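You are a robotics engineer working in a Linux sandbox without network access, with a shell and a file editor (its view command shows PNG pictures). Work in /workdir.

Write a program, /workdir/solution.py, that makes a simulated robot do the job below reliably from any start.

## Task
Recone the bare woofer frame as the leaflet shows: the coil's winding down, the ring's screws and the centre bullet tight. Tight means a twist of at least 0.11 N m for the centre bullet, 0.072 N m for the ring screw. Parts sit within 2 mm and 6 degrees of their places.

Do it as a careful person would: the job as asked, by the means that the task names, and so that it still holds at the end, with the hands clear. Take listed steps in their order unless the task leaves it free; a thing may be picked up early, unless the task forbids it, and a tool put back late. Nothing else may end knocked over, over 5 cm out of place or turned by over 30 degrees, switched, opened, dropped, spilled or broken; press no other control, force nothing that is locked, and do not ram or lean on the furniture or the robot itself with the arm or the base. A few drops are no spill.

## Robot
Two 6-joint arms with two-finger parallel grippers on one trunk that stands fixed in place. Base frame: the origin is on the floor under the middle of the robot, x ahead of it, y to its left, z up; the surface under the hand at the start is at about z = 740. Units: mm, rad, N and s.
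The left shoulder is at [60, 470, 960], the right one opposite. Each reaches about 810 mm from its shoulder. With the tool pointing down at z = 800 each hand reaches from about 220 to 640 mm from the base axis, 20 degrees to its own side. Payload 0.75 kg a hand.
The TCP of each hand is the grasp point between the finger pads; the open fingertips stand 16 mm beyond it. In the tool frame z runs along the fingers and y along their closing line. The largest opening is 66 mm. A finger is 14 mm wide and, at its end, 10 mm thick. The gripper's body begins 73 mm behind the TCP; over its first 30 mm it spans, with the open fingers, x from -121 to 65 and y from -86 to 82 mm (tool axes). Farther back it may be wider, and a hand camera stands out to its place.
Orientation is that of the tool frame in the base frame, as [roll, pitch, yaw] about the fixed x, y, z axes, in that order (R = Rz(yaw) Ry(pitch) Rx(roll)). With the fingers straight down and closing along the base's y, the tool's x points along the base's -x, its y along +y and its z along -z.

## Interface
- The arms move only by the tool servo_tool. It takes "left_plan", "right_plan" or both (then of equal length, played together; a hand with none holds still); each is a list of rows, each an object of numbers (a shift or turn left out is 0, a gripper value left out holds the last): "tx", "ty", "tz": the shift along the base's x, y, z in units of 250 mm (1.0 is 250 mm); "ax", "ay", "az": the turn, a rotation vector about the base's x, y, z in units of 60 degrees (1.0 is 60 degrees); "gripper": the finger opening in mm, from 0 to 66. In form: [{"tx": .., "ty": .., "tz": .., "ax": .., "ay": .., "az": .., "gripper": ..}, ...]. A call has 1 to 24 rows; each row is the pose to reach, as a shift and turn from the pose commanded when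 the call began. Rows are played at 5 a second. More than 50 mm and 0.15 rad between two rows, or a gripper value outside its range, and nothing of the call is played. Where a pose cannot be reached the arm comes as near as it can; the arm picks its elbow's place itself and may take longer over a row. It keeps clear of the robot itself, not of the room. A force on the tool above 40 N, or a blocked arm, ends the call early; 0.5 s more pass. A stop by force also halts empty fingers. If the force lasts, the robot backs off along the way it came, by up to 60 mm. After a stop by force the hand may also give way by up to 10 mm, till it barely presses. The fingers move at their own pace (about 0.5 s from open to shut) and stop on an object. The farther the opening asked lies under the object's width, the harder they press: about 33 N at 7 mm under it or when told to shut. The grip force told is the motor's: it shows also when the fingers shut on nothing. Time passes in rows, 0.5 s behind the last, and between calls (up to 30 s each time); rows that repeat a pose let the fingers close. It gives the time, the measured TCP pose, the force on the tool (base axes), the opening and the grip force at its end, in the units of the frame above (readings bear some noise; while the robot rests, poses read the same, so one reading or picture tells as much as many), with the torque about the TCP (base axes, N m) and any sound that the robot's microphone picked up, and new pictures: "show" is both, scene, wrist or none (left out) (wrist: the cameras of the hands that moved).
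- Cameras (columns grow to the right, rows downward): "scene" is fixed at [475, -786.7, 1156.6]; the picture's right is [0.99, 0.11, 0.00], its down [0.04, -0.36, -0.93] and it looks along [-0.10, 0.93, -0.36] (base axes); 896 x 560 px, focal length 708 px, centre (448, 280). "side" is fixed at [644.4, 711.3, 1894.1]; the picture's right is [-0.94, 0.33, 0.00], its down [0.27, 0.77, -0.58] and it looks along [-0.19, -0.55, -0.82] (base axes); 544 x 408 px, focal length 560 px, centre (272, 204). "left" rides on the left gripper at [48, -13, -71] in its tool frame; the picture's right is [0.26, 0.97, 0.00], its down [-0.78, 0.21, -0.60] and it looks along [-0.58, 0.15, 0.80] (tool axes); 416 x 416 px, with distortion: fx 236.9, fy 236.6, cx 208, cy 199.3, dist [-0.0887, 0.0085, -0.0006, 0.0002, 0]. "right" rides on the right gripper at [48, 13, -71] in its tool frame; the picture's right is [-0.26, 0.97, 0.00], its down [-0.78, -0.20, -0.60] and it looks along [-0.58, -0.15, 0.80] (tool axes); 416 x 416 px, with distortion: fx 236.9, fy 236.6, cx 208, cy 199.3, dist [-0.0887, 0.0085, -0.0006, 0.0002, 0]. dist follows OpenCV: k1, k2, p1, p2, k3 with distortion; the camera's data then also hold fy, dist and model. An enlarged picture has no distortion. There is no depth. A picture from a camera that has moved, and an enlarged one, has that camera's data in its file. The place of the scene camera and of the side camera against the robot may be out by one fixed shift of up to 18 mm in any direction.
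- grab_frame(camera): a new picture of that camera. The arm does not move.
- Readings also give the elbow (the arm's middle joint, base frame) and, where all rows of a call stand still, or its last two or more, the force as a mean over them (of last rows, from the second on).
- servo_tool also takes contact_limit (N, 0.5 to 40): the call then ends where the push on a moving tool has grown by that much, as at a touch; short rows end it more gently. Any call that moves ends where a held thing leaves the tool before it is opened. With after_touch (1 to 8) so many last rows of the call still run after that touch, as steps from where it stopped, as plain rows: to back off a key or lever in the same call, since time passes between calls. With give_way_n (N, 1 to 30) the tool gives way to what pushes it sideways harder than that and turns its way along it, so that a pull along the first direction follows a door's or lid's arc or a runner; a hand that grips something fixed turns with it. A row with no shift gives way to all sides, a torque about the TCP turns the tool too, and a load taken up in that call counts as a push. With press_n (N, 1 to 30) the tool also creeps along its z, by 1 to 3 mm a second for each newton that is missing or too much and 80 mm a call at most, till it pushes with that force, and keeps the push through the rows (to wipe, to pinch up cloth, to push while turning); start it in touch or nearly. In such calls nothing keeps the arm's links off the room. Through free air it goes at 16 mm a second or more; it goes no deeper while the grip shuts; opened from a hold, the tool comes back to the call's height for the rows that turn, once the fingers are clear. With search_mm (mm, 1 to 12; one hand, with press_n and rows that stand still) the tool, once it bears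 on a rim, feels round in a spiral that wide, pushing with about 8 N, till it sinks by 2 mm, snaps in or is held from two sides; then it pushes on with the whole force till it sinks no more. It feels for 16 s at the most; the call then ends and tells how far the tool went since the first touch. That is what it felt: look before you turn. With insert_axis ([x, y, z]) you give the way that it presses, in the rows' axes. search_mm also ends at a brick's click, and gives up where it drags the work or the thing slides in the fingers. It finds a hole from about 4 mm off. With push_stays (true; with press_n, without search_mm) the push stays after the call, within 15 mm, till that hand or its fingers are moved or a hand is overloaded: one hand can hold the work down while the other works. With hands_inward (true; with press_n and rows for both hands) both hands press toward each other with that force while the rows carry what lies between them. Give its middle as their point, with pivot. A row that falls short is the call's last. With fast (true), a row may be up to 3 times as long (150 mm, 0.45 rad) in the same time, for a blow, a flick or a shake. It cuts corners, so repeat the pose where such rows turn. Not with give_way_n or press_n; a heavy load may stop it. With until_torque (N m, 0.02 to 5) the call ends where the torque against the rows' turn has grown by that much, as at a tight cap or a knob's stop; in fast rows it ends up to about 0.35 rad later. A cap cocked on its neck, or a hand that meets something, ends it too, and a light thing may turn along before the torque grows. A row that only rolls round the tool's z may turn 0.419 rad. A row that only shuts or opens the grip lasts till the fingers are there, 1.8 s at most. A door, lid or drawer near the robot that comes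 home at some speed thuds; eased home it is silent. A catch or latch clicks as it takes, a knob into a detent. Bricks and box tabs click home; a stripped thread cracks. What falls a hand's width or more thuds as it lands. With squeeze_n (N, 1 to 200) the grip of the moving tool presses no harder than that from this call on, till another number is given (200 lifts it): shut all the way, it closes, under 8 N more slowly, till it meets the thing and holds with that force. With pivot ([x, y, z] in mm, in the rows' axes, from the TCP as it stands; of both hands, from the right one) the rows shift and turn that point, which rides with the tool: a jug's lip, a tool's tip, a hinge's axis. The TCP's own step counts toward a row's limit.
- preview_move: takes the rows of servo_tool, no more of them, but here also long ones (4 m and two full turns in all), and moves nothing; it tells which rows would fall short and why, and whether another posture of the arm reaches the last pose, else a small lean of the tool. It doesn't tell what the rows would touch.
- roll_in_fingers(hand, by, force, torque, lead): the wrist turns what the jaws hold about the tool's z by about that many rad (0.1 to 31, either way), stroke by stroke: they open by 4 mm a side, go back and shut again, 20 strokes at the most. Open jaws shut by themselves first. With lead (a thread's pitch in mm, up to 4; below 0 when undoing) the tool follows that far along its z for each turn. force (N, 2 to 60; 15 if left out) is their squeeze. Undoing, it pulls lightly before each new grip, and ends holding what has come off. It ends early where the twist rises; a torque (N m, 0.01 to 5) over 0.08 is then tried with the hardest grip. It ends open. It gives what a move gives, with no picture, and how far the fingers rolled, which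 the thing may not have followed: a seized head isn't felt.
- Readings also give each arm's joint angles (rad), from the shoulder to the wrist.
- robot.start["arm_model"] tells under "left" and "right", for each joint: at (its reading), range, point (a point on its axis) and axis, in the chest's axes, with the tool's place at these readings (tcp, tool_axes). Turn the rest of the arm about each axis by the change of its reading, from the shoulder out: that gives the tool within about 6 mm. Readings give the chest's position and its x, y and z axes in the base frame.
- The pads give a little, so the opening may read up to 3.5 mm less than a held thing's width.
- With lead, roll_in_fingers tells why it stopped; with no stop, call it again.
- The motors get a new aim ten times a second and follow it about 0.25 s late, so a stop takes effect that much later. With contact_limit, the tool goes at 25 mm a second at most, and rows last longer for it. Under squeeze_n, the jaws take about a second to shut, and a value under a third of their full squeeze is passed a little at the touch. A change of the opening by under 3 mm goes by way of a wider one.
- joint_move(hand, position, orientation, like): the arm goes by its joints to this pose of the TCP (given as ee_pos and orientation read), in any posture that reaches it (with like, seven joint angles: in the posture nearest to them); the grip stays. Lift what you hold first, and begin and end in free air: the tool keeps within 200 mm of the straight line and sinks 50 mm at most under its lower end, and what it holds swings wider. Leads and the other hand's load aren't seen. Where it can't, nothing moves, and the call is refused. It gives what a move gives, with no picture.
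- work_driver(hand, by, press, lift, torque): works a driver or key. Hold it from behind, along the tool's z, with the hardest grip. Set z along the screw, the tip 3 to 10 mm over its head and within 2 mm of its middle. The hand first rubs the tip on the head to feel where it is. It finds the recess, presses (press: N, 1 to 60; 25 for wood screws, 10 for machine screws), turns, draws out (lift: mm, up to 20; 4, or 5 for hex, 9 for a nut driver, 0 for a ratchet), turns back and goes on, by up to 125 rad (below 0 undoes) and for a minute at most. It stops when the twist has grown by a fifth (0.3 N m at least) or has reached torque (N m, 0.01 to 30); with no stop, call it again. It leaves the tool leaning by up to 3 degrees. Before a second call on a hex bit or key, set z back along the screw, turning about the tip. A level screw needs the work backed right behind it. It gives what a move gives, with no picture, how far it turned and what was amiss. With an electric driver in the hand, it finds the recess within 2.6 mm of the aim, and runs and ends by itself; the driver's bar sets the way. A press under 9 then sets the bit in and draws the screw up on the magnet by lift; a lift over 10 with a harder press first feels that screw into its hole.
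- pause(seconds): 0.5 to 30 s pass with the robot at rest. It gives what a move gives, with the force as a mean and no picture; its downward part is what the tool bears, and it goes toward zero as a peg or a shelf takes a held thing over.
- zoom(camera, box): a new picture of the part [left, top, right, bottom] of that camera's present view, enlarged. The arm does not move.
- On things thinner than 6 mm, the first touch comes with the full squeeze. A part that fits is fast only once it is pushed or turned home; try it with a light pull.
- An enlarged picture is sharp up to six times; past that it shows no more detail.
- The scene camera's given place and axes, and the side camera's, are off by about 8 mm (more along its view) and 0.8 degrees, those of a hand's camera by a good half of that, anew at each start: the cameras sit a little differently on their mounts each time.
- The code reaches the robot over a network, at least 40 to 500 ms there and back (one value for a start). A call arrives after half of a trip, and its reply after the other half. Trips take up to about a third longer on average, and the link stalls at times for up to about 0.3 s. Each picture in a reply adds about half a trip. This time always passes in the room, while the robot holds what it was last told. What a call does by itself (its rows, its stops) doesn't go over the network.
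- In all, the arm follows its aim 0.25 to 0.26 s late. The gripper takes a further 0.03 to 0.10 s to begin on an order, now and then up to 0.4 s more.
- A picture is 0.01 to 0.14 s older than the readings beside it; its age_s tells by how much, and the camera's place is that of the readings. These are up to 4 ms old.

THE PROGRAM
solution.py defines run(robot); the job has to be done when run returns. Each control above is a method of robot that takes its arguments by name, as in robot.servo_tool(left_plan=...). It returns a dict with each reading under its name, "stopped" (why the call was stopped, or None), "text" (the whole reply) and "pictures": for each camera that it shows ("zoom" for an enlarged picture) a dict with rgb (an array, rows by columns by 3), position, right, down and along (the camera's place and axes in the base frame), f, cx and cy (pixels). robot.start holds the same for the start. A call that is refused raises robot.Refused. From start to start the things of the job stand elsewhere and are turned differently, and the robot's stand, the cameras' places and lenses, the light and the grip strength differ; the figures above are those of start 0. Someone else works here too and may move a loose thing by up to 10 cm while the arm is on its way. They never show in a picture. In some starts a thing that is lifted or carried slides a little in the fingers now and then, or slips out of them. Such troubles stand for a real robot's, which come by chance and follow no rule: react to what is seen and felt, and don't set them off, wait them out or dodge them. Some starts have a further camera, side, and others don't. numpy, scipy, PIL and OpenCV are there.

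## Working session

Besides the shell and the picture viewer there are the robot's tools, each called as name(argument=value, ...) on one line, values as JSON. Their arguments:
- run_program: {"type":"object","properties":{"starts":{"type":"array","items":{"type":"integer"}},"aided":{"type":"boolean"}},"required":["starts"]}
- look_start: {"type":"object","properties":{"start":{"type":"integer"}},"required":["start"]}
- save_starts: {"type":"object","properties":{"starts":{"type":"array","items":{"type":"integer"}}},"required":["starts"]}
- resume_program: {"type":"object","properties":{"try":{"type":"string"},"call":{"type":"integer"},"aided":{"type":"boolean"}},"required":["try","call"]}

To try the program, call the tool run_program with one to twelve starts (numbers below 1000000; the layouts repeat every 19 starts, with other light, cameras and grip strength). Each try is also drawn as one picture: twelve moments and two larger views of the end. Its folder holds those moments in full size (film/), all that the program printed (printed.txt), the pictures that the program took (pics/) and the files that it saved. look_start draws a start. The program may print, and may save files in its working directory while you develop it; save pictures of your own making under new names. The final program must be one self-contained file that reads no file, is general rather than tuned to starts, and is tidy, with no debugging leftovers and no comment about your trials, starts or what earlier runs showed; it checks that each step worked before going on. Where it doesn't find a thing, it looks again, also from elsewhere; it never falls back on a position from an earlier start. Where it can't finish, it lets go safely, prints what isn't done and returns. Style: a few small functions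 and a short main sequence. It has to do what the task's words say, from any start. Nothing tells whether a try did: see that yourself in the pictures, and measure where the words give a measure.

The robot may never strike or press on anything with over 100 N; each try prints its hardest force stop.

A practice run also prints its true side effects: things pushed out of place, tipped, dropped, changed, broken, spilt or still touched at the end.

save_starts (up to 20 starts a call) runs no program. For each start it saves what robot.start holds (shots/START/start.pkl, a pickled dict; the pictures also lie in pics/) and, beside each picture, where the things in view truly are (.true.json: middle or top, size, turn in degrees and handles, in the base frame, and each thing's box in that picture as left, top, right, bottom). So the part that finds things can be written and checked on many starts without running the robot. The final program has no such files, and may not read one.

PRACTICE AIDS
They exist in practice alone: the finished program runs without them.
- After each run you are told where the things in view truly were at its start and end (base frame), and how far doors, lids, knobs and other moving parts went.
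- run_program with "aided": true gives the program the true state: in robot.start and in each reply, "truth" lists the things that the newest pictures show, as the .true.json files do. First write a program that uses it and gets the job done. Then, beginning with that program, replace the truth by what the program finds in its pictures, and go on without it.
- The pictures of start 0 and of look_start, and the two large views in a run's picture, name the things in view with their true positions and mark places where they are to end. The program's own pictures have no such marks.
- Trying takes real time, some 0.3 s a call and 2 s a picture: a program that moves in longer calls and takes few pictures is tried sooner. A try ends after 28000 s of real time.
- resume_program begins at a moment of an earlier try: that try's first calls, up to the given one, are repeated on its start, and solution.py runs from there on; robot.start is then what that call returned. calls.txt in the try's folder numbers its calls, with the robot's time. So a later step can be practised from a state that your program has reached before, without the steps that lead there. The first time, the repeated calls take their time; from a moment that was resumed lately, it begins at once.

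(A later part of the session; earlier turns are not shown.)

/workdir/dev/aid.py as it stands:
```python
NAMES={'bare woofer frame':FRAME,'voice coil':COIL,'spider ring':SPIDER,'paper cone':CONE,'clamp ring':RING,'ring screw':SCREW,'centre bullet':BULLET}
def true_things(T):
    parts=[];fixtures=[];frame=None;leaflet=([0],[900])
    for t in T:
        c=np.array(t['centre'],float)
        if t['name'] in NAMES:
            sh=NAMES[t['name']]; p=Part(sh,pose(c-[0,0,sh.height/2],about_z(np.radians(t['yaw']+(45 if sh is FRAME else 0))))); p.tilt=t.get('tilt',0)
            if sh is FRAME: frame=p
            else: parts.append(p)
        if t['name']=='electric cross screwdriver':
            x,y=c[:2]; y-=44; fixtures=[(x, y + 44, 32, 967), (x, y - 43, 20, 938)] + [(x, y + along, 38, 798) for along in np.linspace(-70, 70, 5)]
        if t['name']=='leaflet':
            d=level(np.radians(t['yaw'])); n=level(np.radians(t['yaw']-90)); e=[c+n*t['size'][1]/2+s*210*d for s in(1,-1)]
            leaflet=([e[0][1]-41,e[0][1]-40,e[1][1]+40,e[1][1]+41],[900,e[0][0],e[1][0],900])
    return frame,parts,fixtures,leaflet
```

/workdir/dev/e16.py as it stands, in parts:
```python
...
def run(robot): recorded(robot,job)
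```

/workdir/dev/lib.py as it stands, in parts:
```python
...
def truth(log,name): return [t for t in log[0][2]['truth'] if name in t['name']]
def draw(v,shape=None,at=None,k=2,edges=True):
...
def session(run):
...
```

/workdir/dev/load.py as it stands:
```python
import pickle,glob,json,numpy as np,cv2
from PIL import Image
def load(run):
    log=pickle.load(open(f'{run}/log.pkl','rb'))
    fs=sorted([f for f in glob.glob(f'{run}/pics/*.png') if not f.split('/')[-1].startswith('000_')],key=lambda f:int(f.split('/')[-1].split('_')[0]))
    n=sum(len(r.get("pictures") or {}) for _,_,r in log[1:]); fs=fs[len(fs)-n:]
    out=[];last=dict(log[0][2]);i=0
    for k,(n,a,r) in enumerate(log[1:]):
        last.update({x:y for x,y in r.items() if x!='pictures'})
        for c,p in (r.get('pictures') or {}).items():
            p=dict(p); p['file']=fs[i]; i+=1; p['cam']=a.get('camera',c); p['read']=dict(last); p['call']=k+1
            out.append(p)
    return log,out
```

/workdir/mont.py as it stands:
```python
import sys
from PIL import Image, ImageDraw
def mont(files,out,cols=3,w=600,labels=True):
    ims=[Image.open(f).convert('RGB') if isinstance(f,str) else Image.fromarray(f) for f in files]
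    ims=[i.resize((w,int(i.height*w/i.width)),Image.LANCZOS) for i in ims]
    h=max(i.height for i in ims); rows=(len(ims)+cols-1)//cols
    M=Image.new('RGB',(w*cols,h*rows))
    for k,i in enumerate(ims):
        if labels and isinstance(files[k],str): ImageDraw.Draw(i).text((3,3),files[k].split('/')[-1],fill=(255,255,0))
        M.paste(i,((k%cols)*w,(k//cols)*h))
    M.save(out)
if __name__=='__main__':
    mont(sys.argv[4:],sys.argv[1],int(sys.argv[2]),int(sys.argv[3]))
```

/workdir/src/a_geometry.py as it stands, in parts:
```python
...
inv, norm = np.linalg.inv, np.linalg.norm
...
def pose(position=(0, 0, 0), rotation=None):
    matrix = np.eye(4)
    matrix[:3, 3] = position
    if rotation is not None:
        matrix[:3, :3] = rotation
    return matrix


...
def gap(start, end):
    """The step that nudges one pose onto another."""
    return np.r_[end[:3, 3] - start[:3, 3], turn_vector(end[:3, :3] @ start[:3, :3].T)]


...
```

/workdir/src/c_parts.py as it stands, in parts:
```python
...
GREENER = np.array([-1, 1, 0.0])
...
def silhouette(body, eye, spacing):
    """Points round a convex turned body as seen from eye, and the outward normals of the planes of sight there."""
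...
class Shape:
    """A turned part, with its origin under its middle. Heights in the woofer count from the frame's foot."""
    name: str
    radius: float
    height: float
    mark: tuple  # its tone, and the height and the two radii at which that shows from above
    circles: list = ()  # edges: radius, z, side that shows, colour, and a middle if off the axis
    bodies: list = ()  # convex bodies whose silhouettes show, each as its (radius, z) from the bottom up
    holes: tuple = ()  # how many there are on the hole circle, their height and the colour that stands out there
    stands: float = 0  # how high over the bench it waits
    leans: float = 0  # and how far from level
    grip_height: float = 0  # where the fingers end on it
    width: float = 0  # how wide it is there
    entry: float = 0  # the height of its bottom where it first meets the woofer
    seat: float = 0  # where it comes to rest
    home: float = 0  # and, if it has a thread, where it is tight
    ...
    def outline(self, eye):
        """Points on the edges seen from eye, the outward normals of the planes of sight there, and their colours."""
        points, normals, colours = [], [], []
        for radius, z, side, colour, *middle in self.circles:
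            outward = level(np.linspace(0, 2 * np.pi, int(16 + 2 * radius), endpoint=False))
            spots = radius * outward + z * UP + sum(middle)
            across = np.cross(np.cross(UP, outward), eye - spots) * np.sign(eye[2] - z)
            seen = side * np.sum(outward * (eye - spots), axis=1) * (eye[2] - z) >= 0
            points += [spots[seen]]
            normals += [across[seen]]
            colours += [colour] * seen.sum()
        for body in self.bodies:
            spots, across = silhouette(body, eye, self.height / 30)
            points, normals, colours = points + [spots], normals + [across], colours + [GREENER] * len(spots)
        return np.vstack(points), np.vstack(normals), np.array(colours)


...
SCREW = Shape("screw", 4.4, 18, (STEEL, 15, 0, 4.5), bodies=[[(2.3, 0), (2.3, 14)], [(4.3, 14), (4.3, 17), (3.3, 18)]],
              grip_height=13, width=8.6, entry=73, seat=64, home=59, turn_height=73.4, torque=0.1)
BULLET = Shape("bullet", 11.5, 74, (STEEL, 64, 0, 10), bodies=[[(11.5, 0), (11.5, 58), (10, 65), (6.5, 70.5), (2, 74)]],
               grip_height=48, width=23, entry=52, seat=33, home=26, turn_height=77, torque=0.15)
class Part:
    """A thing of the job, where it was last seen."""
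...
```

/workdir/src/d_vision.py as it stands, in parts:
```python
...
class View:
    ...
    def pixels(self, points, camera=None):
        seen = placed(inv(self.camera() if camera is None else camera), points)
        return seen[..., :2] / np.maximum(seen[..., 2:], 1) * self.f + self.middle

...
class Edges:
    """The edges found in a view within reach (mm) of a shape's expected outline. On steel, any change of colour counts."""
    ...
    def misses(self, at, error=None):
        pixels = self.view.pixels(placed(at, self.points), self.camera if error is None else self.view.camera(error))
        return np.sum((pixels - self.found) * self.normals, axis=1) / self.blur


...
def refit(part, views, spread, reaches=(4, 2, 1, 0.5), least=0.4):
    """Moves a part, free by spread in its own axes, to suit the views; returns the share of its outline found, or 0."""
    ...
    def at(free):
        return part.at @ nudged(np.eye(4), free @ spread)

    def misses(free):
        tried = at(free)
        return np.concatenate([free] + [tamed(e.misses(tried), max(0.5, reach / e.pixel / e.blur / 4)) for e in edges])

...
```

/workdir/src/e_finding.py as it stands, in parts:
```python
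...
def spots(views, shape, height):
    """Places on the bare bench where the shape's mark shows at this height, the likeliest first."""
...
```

View /workdir/v/a.png

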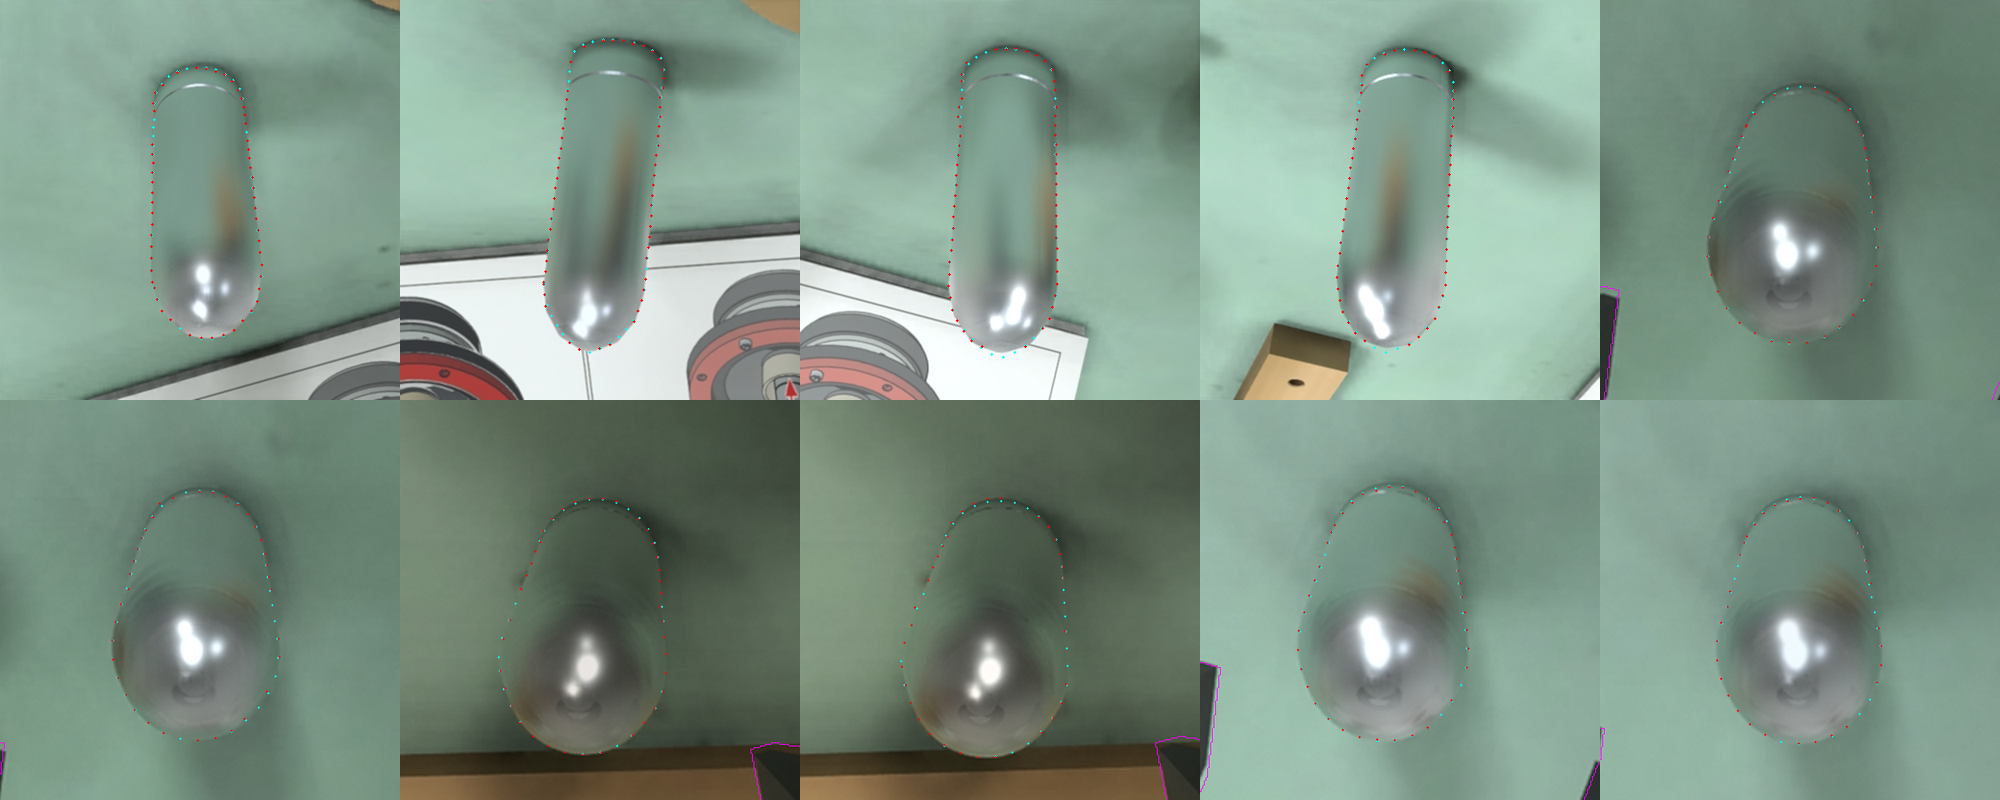

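```bash
cd /workdir; sed -i 's/(11.5, 58), (10, 65), (6.5, 70.5), (2, 74)/(11.5, 59), (10, 65), (6.2, 70.5), (2, 74)/; s|self.height / 30)|self.height / 50)|' src/c_parts.py
cat > dev/q30.py <<'E'
exec(open('/workdir/dev/lib.py').read())
D=[]
for run in('011_start10','016_start1','017_start1'):
    log,arms,F,V,tags=session(run); print(run,[(t[0],t[1]) for t in tags if 'screw' in t[0]])
    for t,c,*at in tags:
        if 'screw' not in t: continue
        if run[:3]=='011':
            T=[np.r_[x['centre'][:2],740] for x in truth(log,'ring screw')]; p=min(T,key=lambda p:norm(V[c].pixels(p)-208)); D.append((V[c],pose(p)))
        elif at[0] is not None: D.append((V[c],pose(at[0][:3,3])))
P=[Part(SCREW,at) for v,at in D]
def fitall(reaches):
    return [refit(p,[v],[3,3,.5,0,0,0],reaches,least=0) for p,(v,_) in zip(P,D)]
print(np.round(fitall((6,3,1,.5)),2))
def body(x): return [[(x[0],0),(x[0],x[1])],[(x[2],x[3]),(x[2],x[4]),(x[5],x[6])]]
x=np.array([2.3,12,4.3,14,17,3.3,18.])
def score():
    s=0
    for p,(v,_) in zip(P,D):
        e=Edges(v,SCREW,p.at,.6); s+=np.sum(np.exp(-(e.misses(p.at)*e.pixel*e.blur/.15)**2))/max(e.visible,1)
    return s/len(P)
for step in(.4,.2,.1,.1):
    for _ in range(2):
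        for i in(0,2,3,4,5):
            S=[]
            for d in(0,-step,step):
                y=x.copy(); y[i]+=d; SCREW.bodies=body(y); S.append((score(),tuple(y)))
            x=np.array(max(S)[1])
    SCREW.bodies=body(x); q=fitall((1,.5)); print(x,round(score(),2),np.round(q,2))
print([gap(at,p.at)[:3].round(1).tolist() for p,(v,at) in zip(P,D)])
mont([draw(v,SCREW,p.at,2)[208:-208,208:-208] for i,(p,(v,_)) in enumerate(zip(P,D))][:20],'v/a.png',5,400)
E
python3 dev/q30.py
```

```text
011_start10 [('screw', 89), ('screw', 91), ('screw', 93), ('screw', 95)]
016_start1 [('pick screw 0.62', 11), ('pick screw 0.68', 11), ('pick screw 0.68', 13), ('weigh_grip screw 0.00', 31), ('weigh_grip screw 0.00', 37), ('over screw', 52), ('in screw', 57), ('in screw', 58)]
017_start1 [('pick screw 0.66', 11), ('pick screw 0.71', 11), ('pick screw 0.71', 13), ('weigh_grip screw 0.55', 22), ('weigh_grip screw 0.55', 27), ('over screw', 42), ('in screw', 49), ('in screw', 50)]
[0.36 0.54 0.56 0.56 0.51 0.55 0.57 0.54 0.48 0.55 0.55 0.48 0.5  0.47]
[ 2.3 12.   4.3 14.  17.4  3.3 18. ] 0.47 [0.4  0.61 0.58 0.62 0.56 0.56 0.65 0.56 0.57 0.56 0.59 0.62 0.49 0.54]
[ 2.3 12.   4.3 14.  17.4  3.3 18. ] 0.47 [0.46 0.62 0.55 0.72 0.57 0.56 0.75 0.56 0.62 0.54 0.51 0.77 0.5  0.5 ]
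[ 2.3 12.   4.3 14.1 17.4  3.4 18. ] 0.49 [0.49 0.63 0.54 0.64 0.59 0.56 0.8  0.56 0.55 0.53 0.53 0.77 0.5  0.54]
[ 2.3 12.   4.3 14.1 17.4  3.6 18. ] 0.5 [0.51 0.65 0.56 0.67 0.57 0.6  0.81 0.56 0.58 0.55 0.55 0.79 0.52 0.55]
[[-1.9, 0.5, 2.7], [-1.8, 0.9, 1.2], [1.8, 1.5, -2.1], [-1.5, 3.7, 3.1], [-0.0, -0.4, -1.6], [-0.0, -0.5, -1.9], [-1.0, 1.3, 3.7], [-0.0, -1.0, 0.5], [1.7, -2.7, 0.7], [0.0, -0.5, -1.8], [0.0, -0.5, -1.8], [-1.0, 1.1, 3.3], [0.5, -0.5, -1.0], [0.3, -0.3, -0.3]]
```

View /workdir/v/a.png

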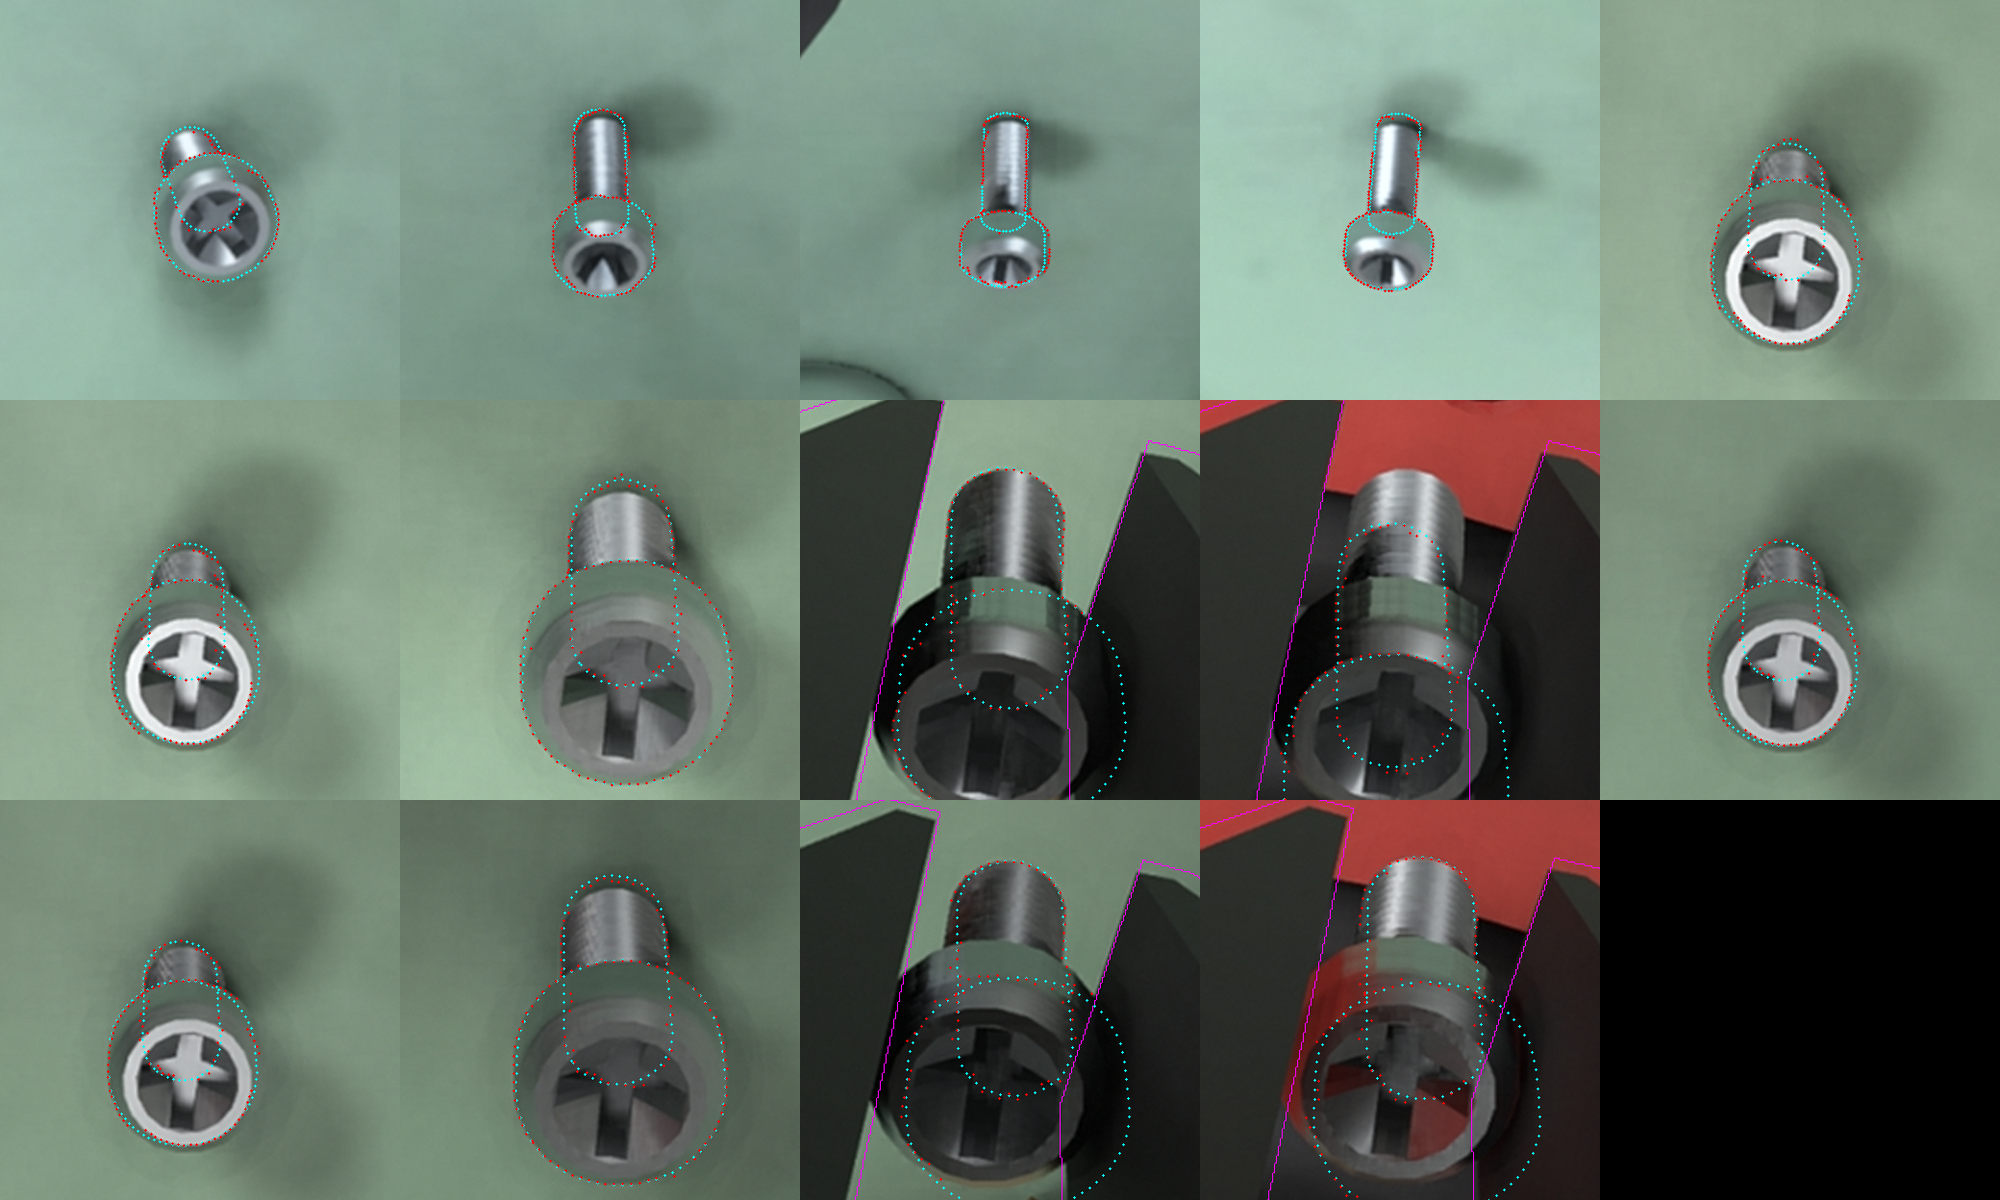

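```bash
cd /workdir; python3 - <<'E'
p='src/c_parts.py'; s=open(p).read()
s=s.replace('''            spots, across = silhouette(body, eye, self.height / 50)
            points, normals, colours = points + [spots], normals + [across], colours + [GREENER] * len(spots)
''','''            spots, across = silhouette(body, eye, self.radius / 8)
            seen = ((spots - eye) @ normals[-1].T > 0).any(axis=1) | (body is self.bodies[0])
            points += [spots[seen]]
            normals += [across[seen]]
            colours += [GREENER] * seen.sum()
''')
s=s.replace("        points, normals, colours = [], [], []\n","        points, normals, colours = [np.zeros((0, 3))], [np.zeros((0, 3))], []\n")
s=s.replace("# convex bodies whose silhouettes show, each as its (radius, z) from the bottom up","# convex bodies whose silhouettes show, the upper first, each as its corners (radius, z)")
open(p,'w').write(s)
p='dev/q30.py'; s=open(p).read()
s=s.replace("[3,3,.5,0,0,0]","[3,3,0,0,0,0] if p.at[2,3]<745 else [2,2,0,.1,.1,0]")
s=s.replace("[[(x[0],0),(x[0],x[1])],[(x[2],x[3]),(x[2],x[4]),(x[5],x[6])]]","[[(x[2],x[3]),(x[2],x[4]),(x[5],x[6])],[(x[0]-.4,0),(x[0],x[1]),(x[0],14)]]")
s=s.replace("x=np.array([2.3,12,4.3,14,17,3.3,18.])","x=np.array([2.4,.5,4.4,14,17,3.6,18.])").replace("for i in(0,2,3,4,5)","for i in(0,1,2,3,4,5,6)")
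s=s.replace("P=[Part(SCREW,at)","SCREW.bodies=[[(4.4,14),(4.4,17),(3.6,18)],[(2.4,0),(2.4,14)]]\nP=[Part(SCREW,at)")
s=s.replace("D.append((V[c],pose(at[0][:3,3])))","D.append((V[c],pose(at[0][:3,3] if at[0][2,3]>745 else np.r_[at[0][:2,3],740])))")
s=s.replace("gap(at,p.at)[:3].round(1)","(gap(at,p.at)*[1,1,1,57,57,57])[[0,1,3,4]].round(1)")
open(p,'w').write(s)
E
python3 dev/q30.py
```

```text
011_start10 [('screw', 89), ('screw', 91), ('screw', 93), ('screw', 95)]
016_start1 [('pick screw 0.62', 11), ('pick screw 0.68', 11), ('pick screw 0.68', 13), ('weigh_grip screw 0.00', 31), ('weigh_grip screw 0.00', 37), ('over screw', 52), ('in screw', 57), ('in screw', 58)]
017_start1 [('pick screw 0.66', 11), ('pick screw 0.71', 11), ('pick screw 0.71', 13), ('weigh_grip screw 0.55', 22), ('weigh_grip screw 0.55', 27), ('over screw', 42), ('in screw', 49), ('in screw', 50)]
[0.61 0.7  0.55 0.86 0.57 0.59 0.64 0.59 0.56 0.55 0.58 0.61 0.6  0.69]
[ 2.4  0.1  4.4 14.  17.4  3.6 17.2] 0.57 [0.64 0.68 0.6  0.78 0.65 0.68 0.78 0.6  0.58 0.61 0.59 0.8  0.66 0.65]
[ 2.4  0.3  4.4 14.  17.4  4.  17.2] 0.59 [0.64 0.69 0.53 0.81 0.78 0.78 0.8  0.8  0.58 0.77 0.8  0.78 0.57 0.53]
[ 2.4  0.4  4.4 13.9 17.4  4.2 17.4] 0.61 [0.65 0.65 0.57 0.72 0.79 0.81 0.81 0.84 0.63 0.71 0.71 0.8  0.53 0.58]
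[ 2.4  0.4  4.4 13.8 17.5  4.4 17.4] 0.62 [0.68 0.62 0.46 0.79 0.79 0.79 0.84 0.82 0.65 0.83 0.83 0.85 0.66 0.61]
[[-0.9, 0.4, 0.0, 0.0], [-0.7, 0.5, 0.0, 0.0], [-0.5, 0.4, 0.0, 0.0], [-0.5, -0.6, 0.0, 0.0], [-0.0, -0.1, 0.0, 0.0], [-0.1, -0.1, 0.0, 0.0], [0.0, -0.1, 0.0, 0.0], [0.2, -1.1, 0.8, -3.1], [2.2, -3.1, -0.3, -0.0], [-0.0, -0.1, 0.0, 0.0], [-0.0, -0.1, 0.0, 0.0], [0.1, -0.2, 0.0, 0.0], [-0.1, -0.2, 0.2, 3.3], [0.1, -0.2, 0.6, -0.0]]
```

View /workdir/v/a.png

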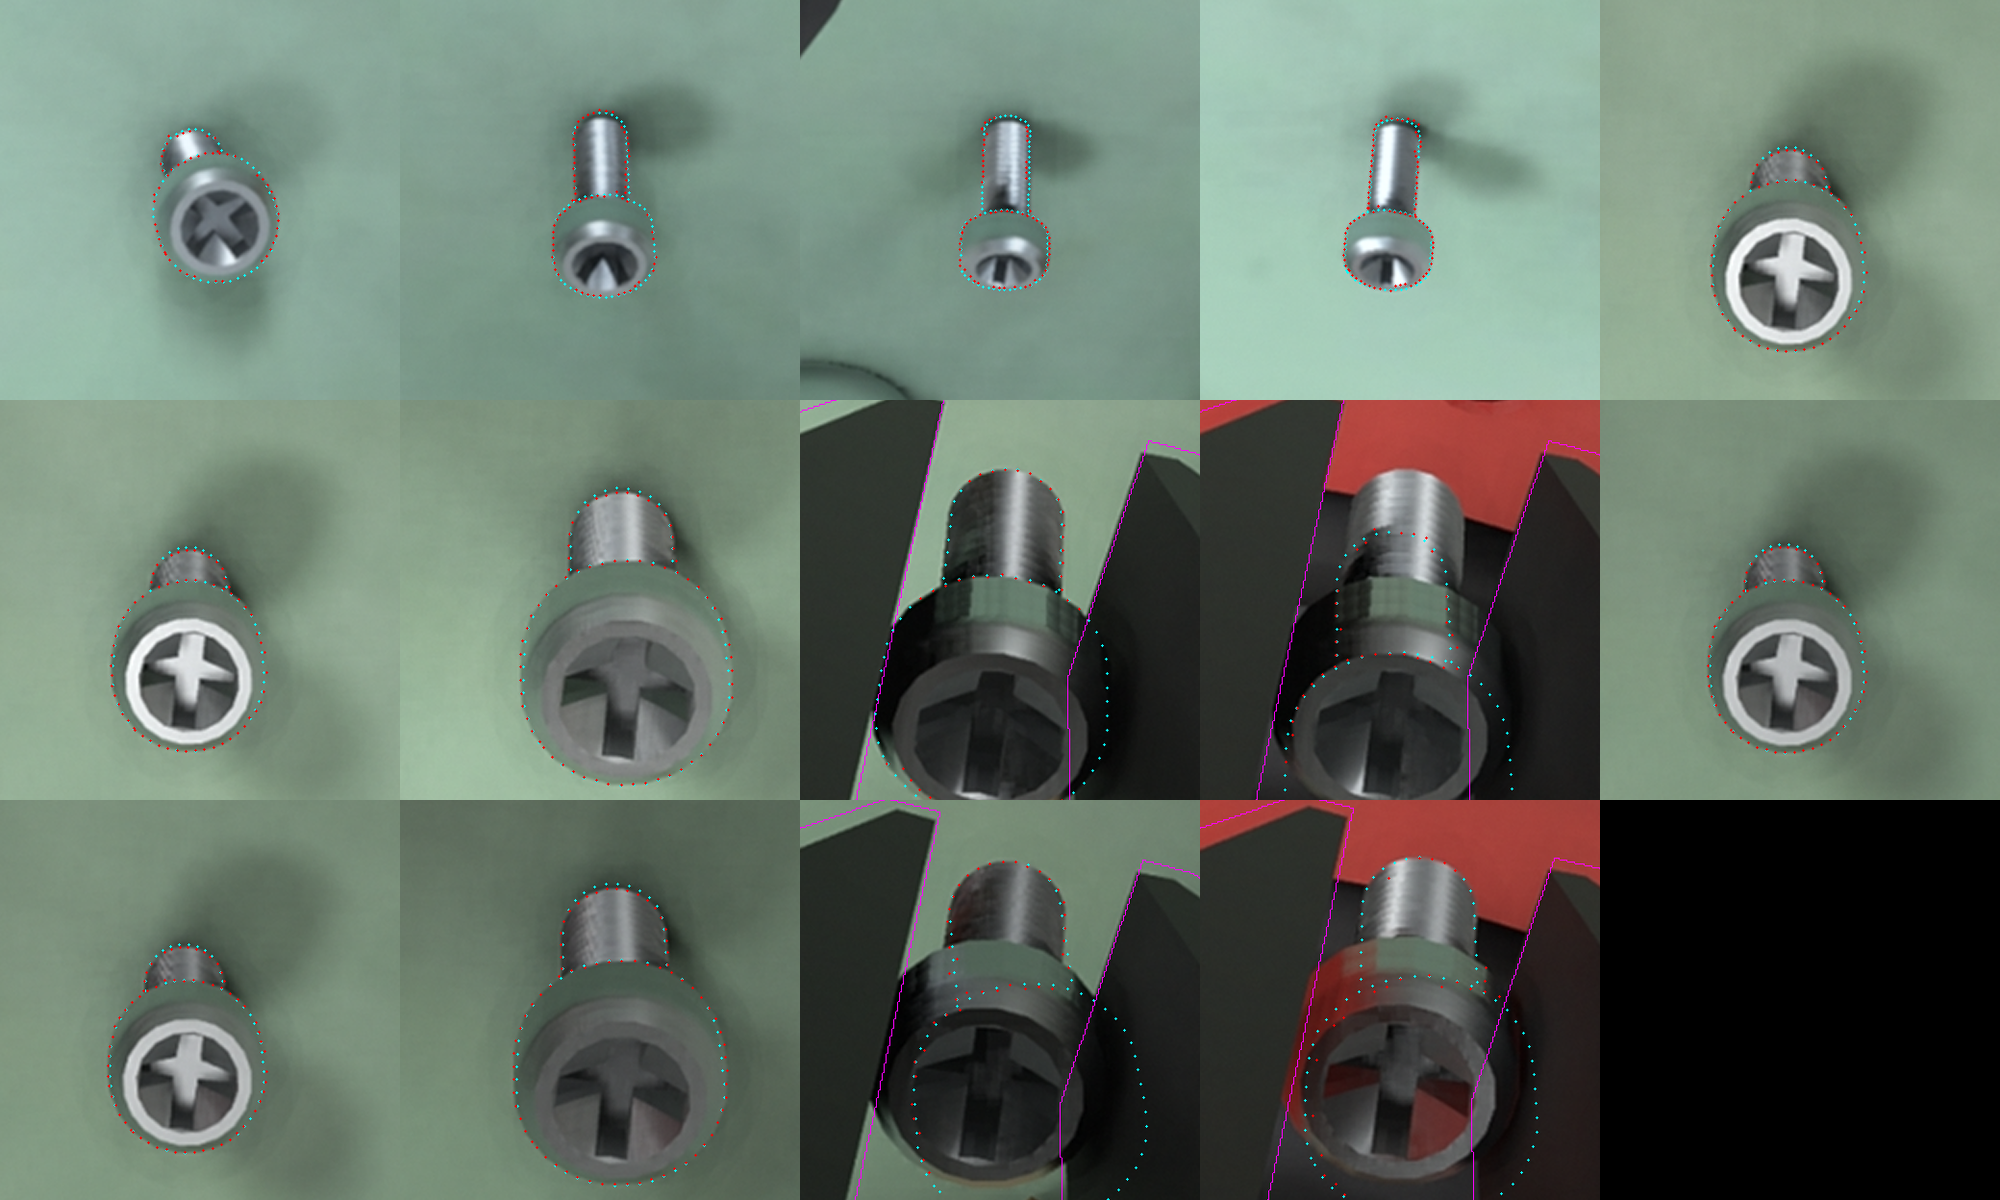

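```bash
cd /workdir; ls; wc -l src/*.py dev/*.py
```

```text
__pycache__
build.sh
dev
mont.py
pics
runs
shots
solution.py
src
start0
v
    85 src/a_geometry.py
   168 src/b_arm.py
   128 src/c_parts.py
   133 src/d_vision.py
    95 src/e_finding.py
   140 src/f_planning.py
    64 src/g_calibrate.py
    57 src/h_survey.py
   179 src/i_handling.py
    35 src/z_main.py
    15 dev/aid.py
    49 dev/base.py
    63 dev/cal.py
    17 dev/cal2.py
    25 dev/cal3.py
    29 dev/e1.py
    23 dev/e10.py
    23 dev/e11.py
    11 dev/e12.py
    22 dev/e13.py
    23 dev/e14.py
    28 dev/e15.py
    30 dev/e16.py
    35 dev/e2.py
    20 dev/e3.py
    15 dev/e4.py
    16 dev/e5.py
    34 dev/e6.py
    31 dev/e7.py
    49 dev/e8.py
    21 dev/e9.py
    18 dev/geo.py
    22 dev/h1.py
    11 dev/h2.py
    18 dev/kin.py
    33 dev/lib.py
    13 dev/load.py
    64 dev/mock.py
    11 dev/p5.py
    15 dev/play.py
    19 dev/play2.py
    23 dev/play3.py
    10 dev/plot.py
    17 dev/q1.py
     8 dev/q10.py
    18 dev/q11.py
    21 dev/q12.py
     6 dev/q13.py
    12 dev/q14.py
    14 dev/q15.py
    14 dev/q16.py
     7 dev/q17.py
     6 dev/q18.py
    32 dev/q19.py
    12 dev/q2.py
    16 dev/q20.py
    14 dev/q21.py
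    14 dev/q22.py
    14 dev/q23.py
    14 dev/q24.py
     8 dev/q25.py
    14 dev/q26.py
    12 dev/q27.py
     7 dev/q28.py
    27 dev/q29.py
    10 dev/q3.py
    31 dev/q30.py
    28 dev/q4.py
     8 dev/q5.py
    34 dev/q6.py
    29 dev/q7.py
    28 dev/q8.py
    19 dev/q9.py
    18 dev/rec.py
    11 dev/show.py
     8 dev/sv.py
    22 dev/t1.py
    64 dev/trace.py
  2537 total
```

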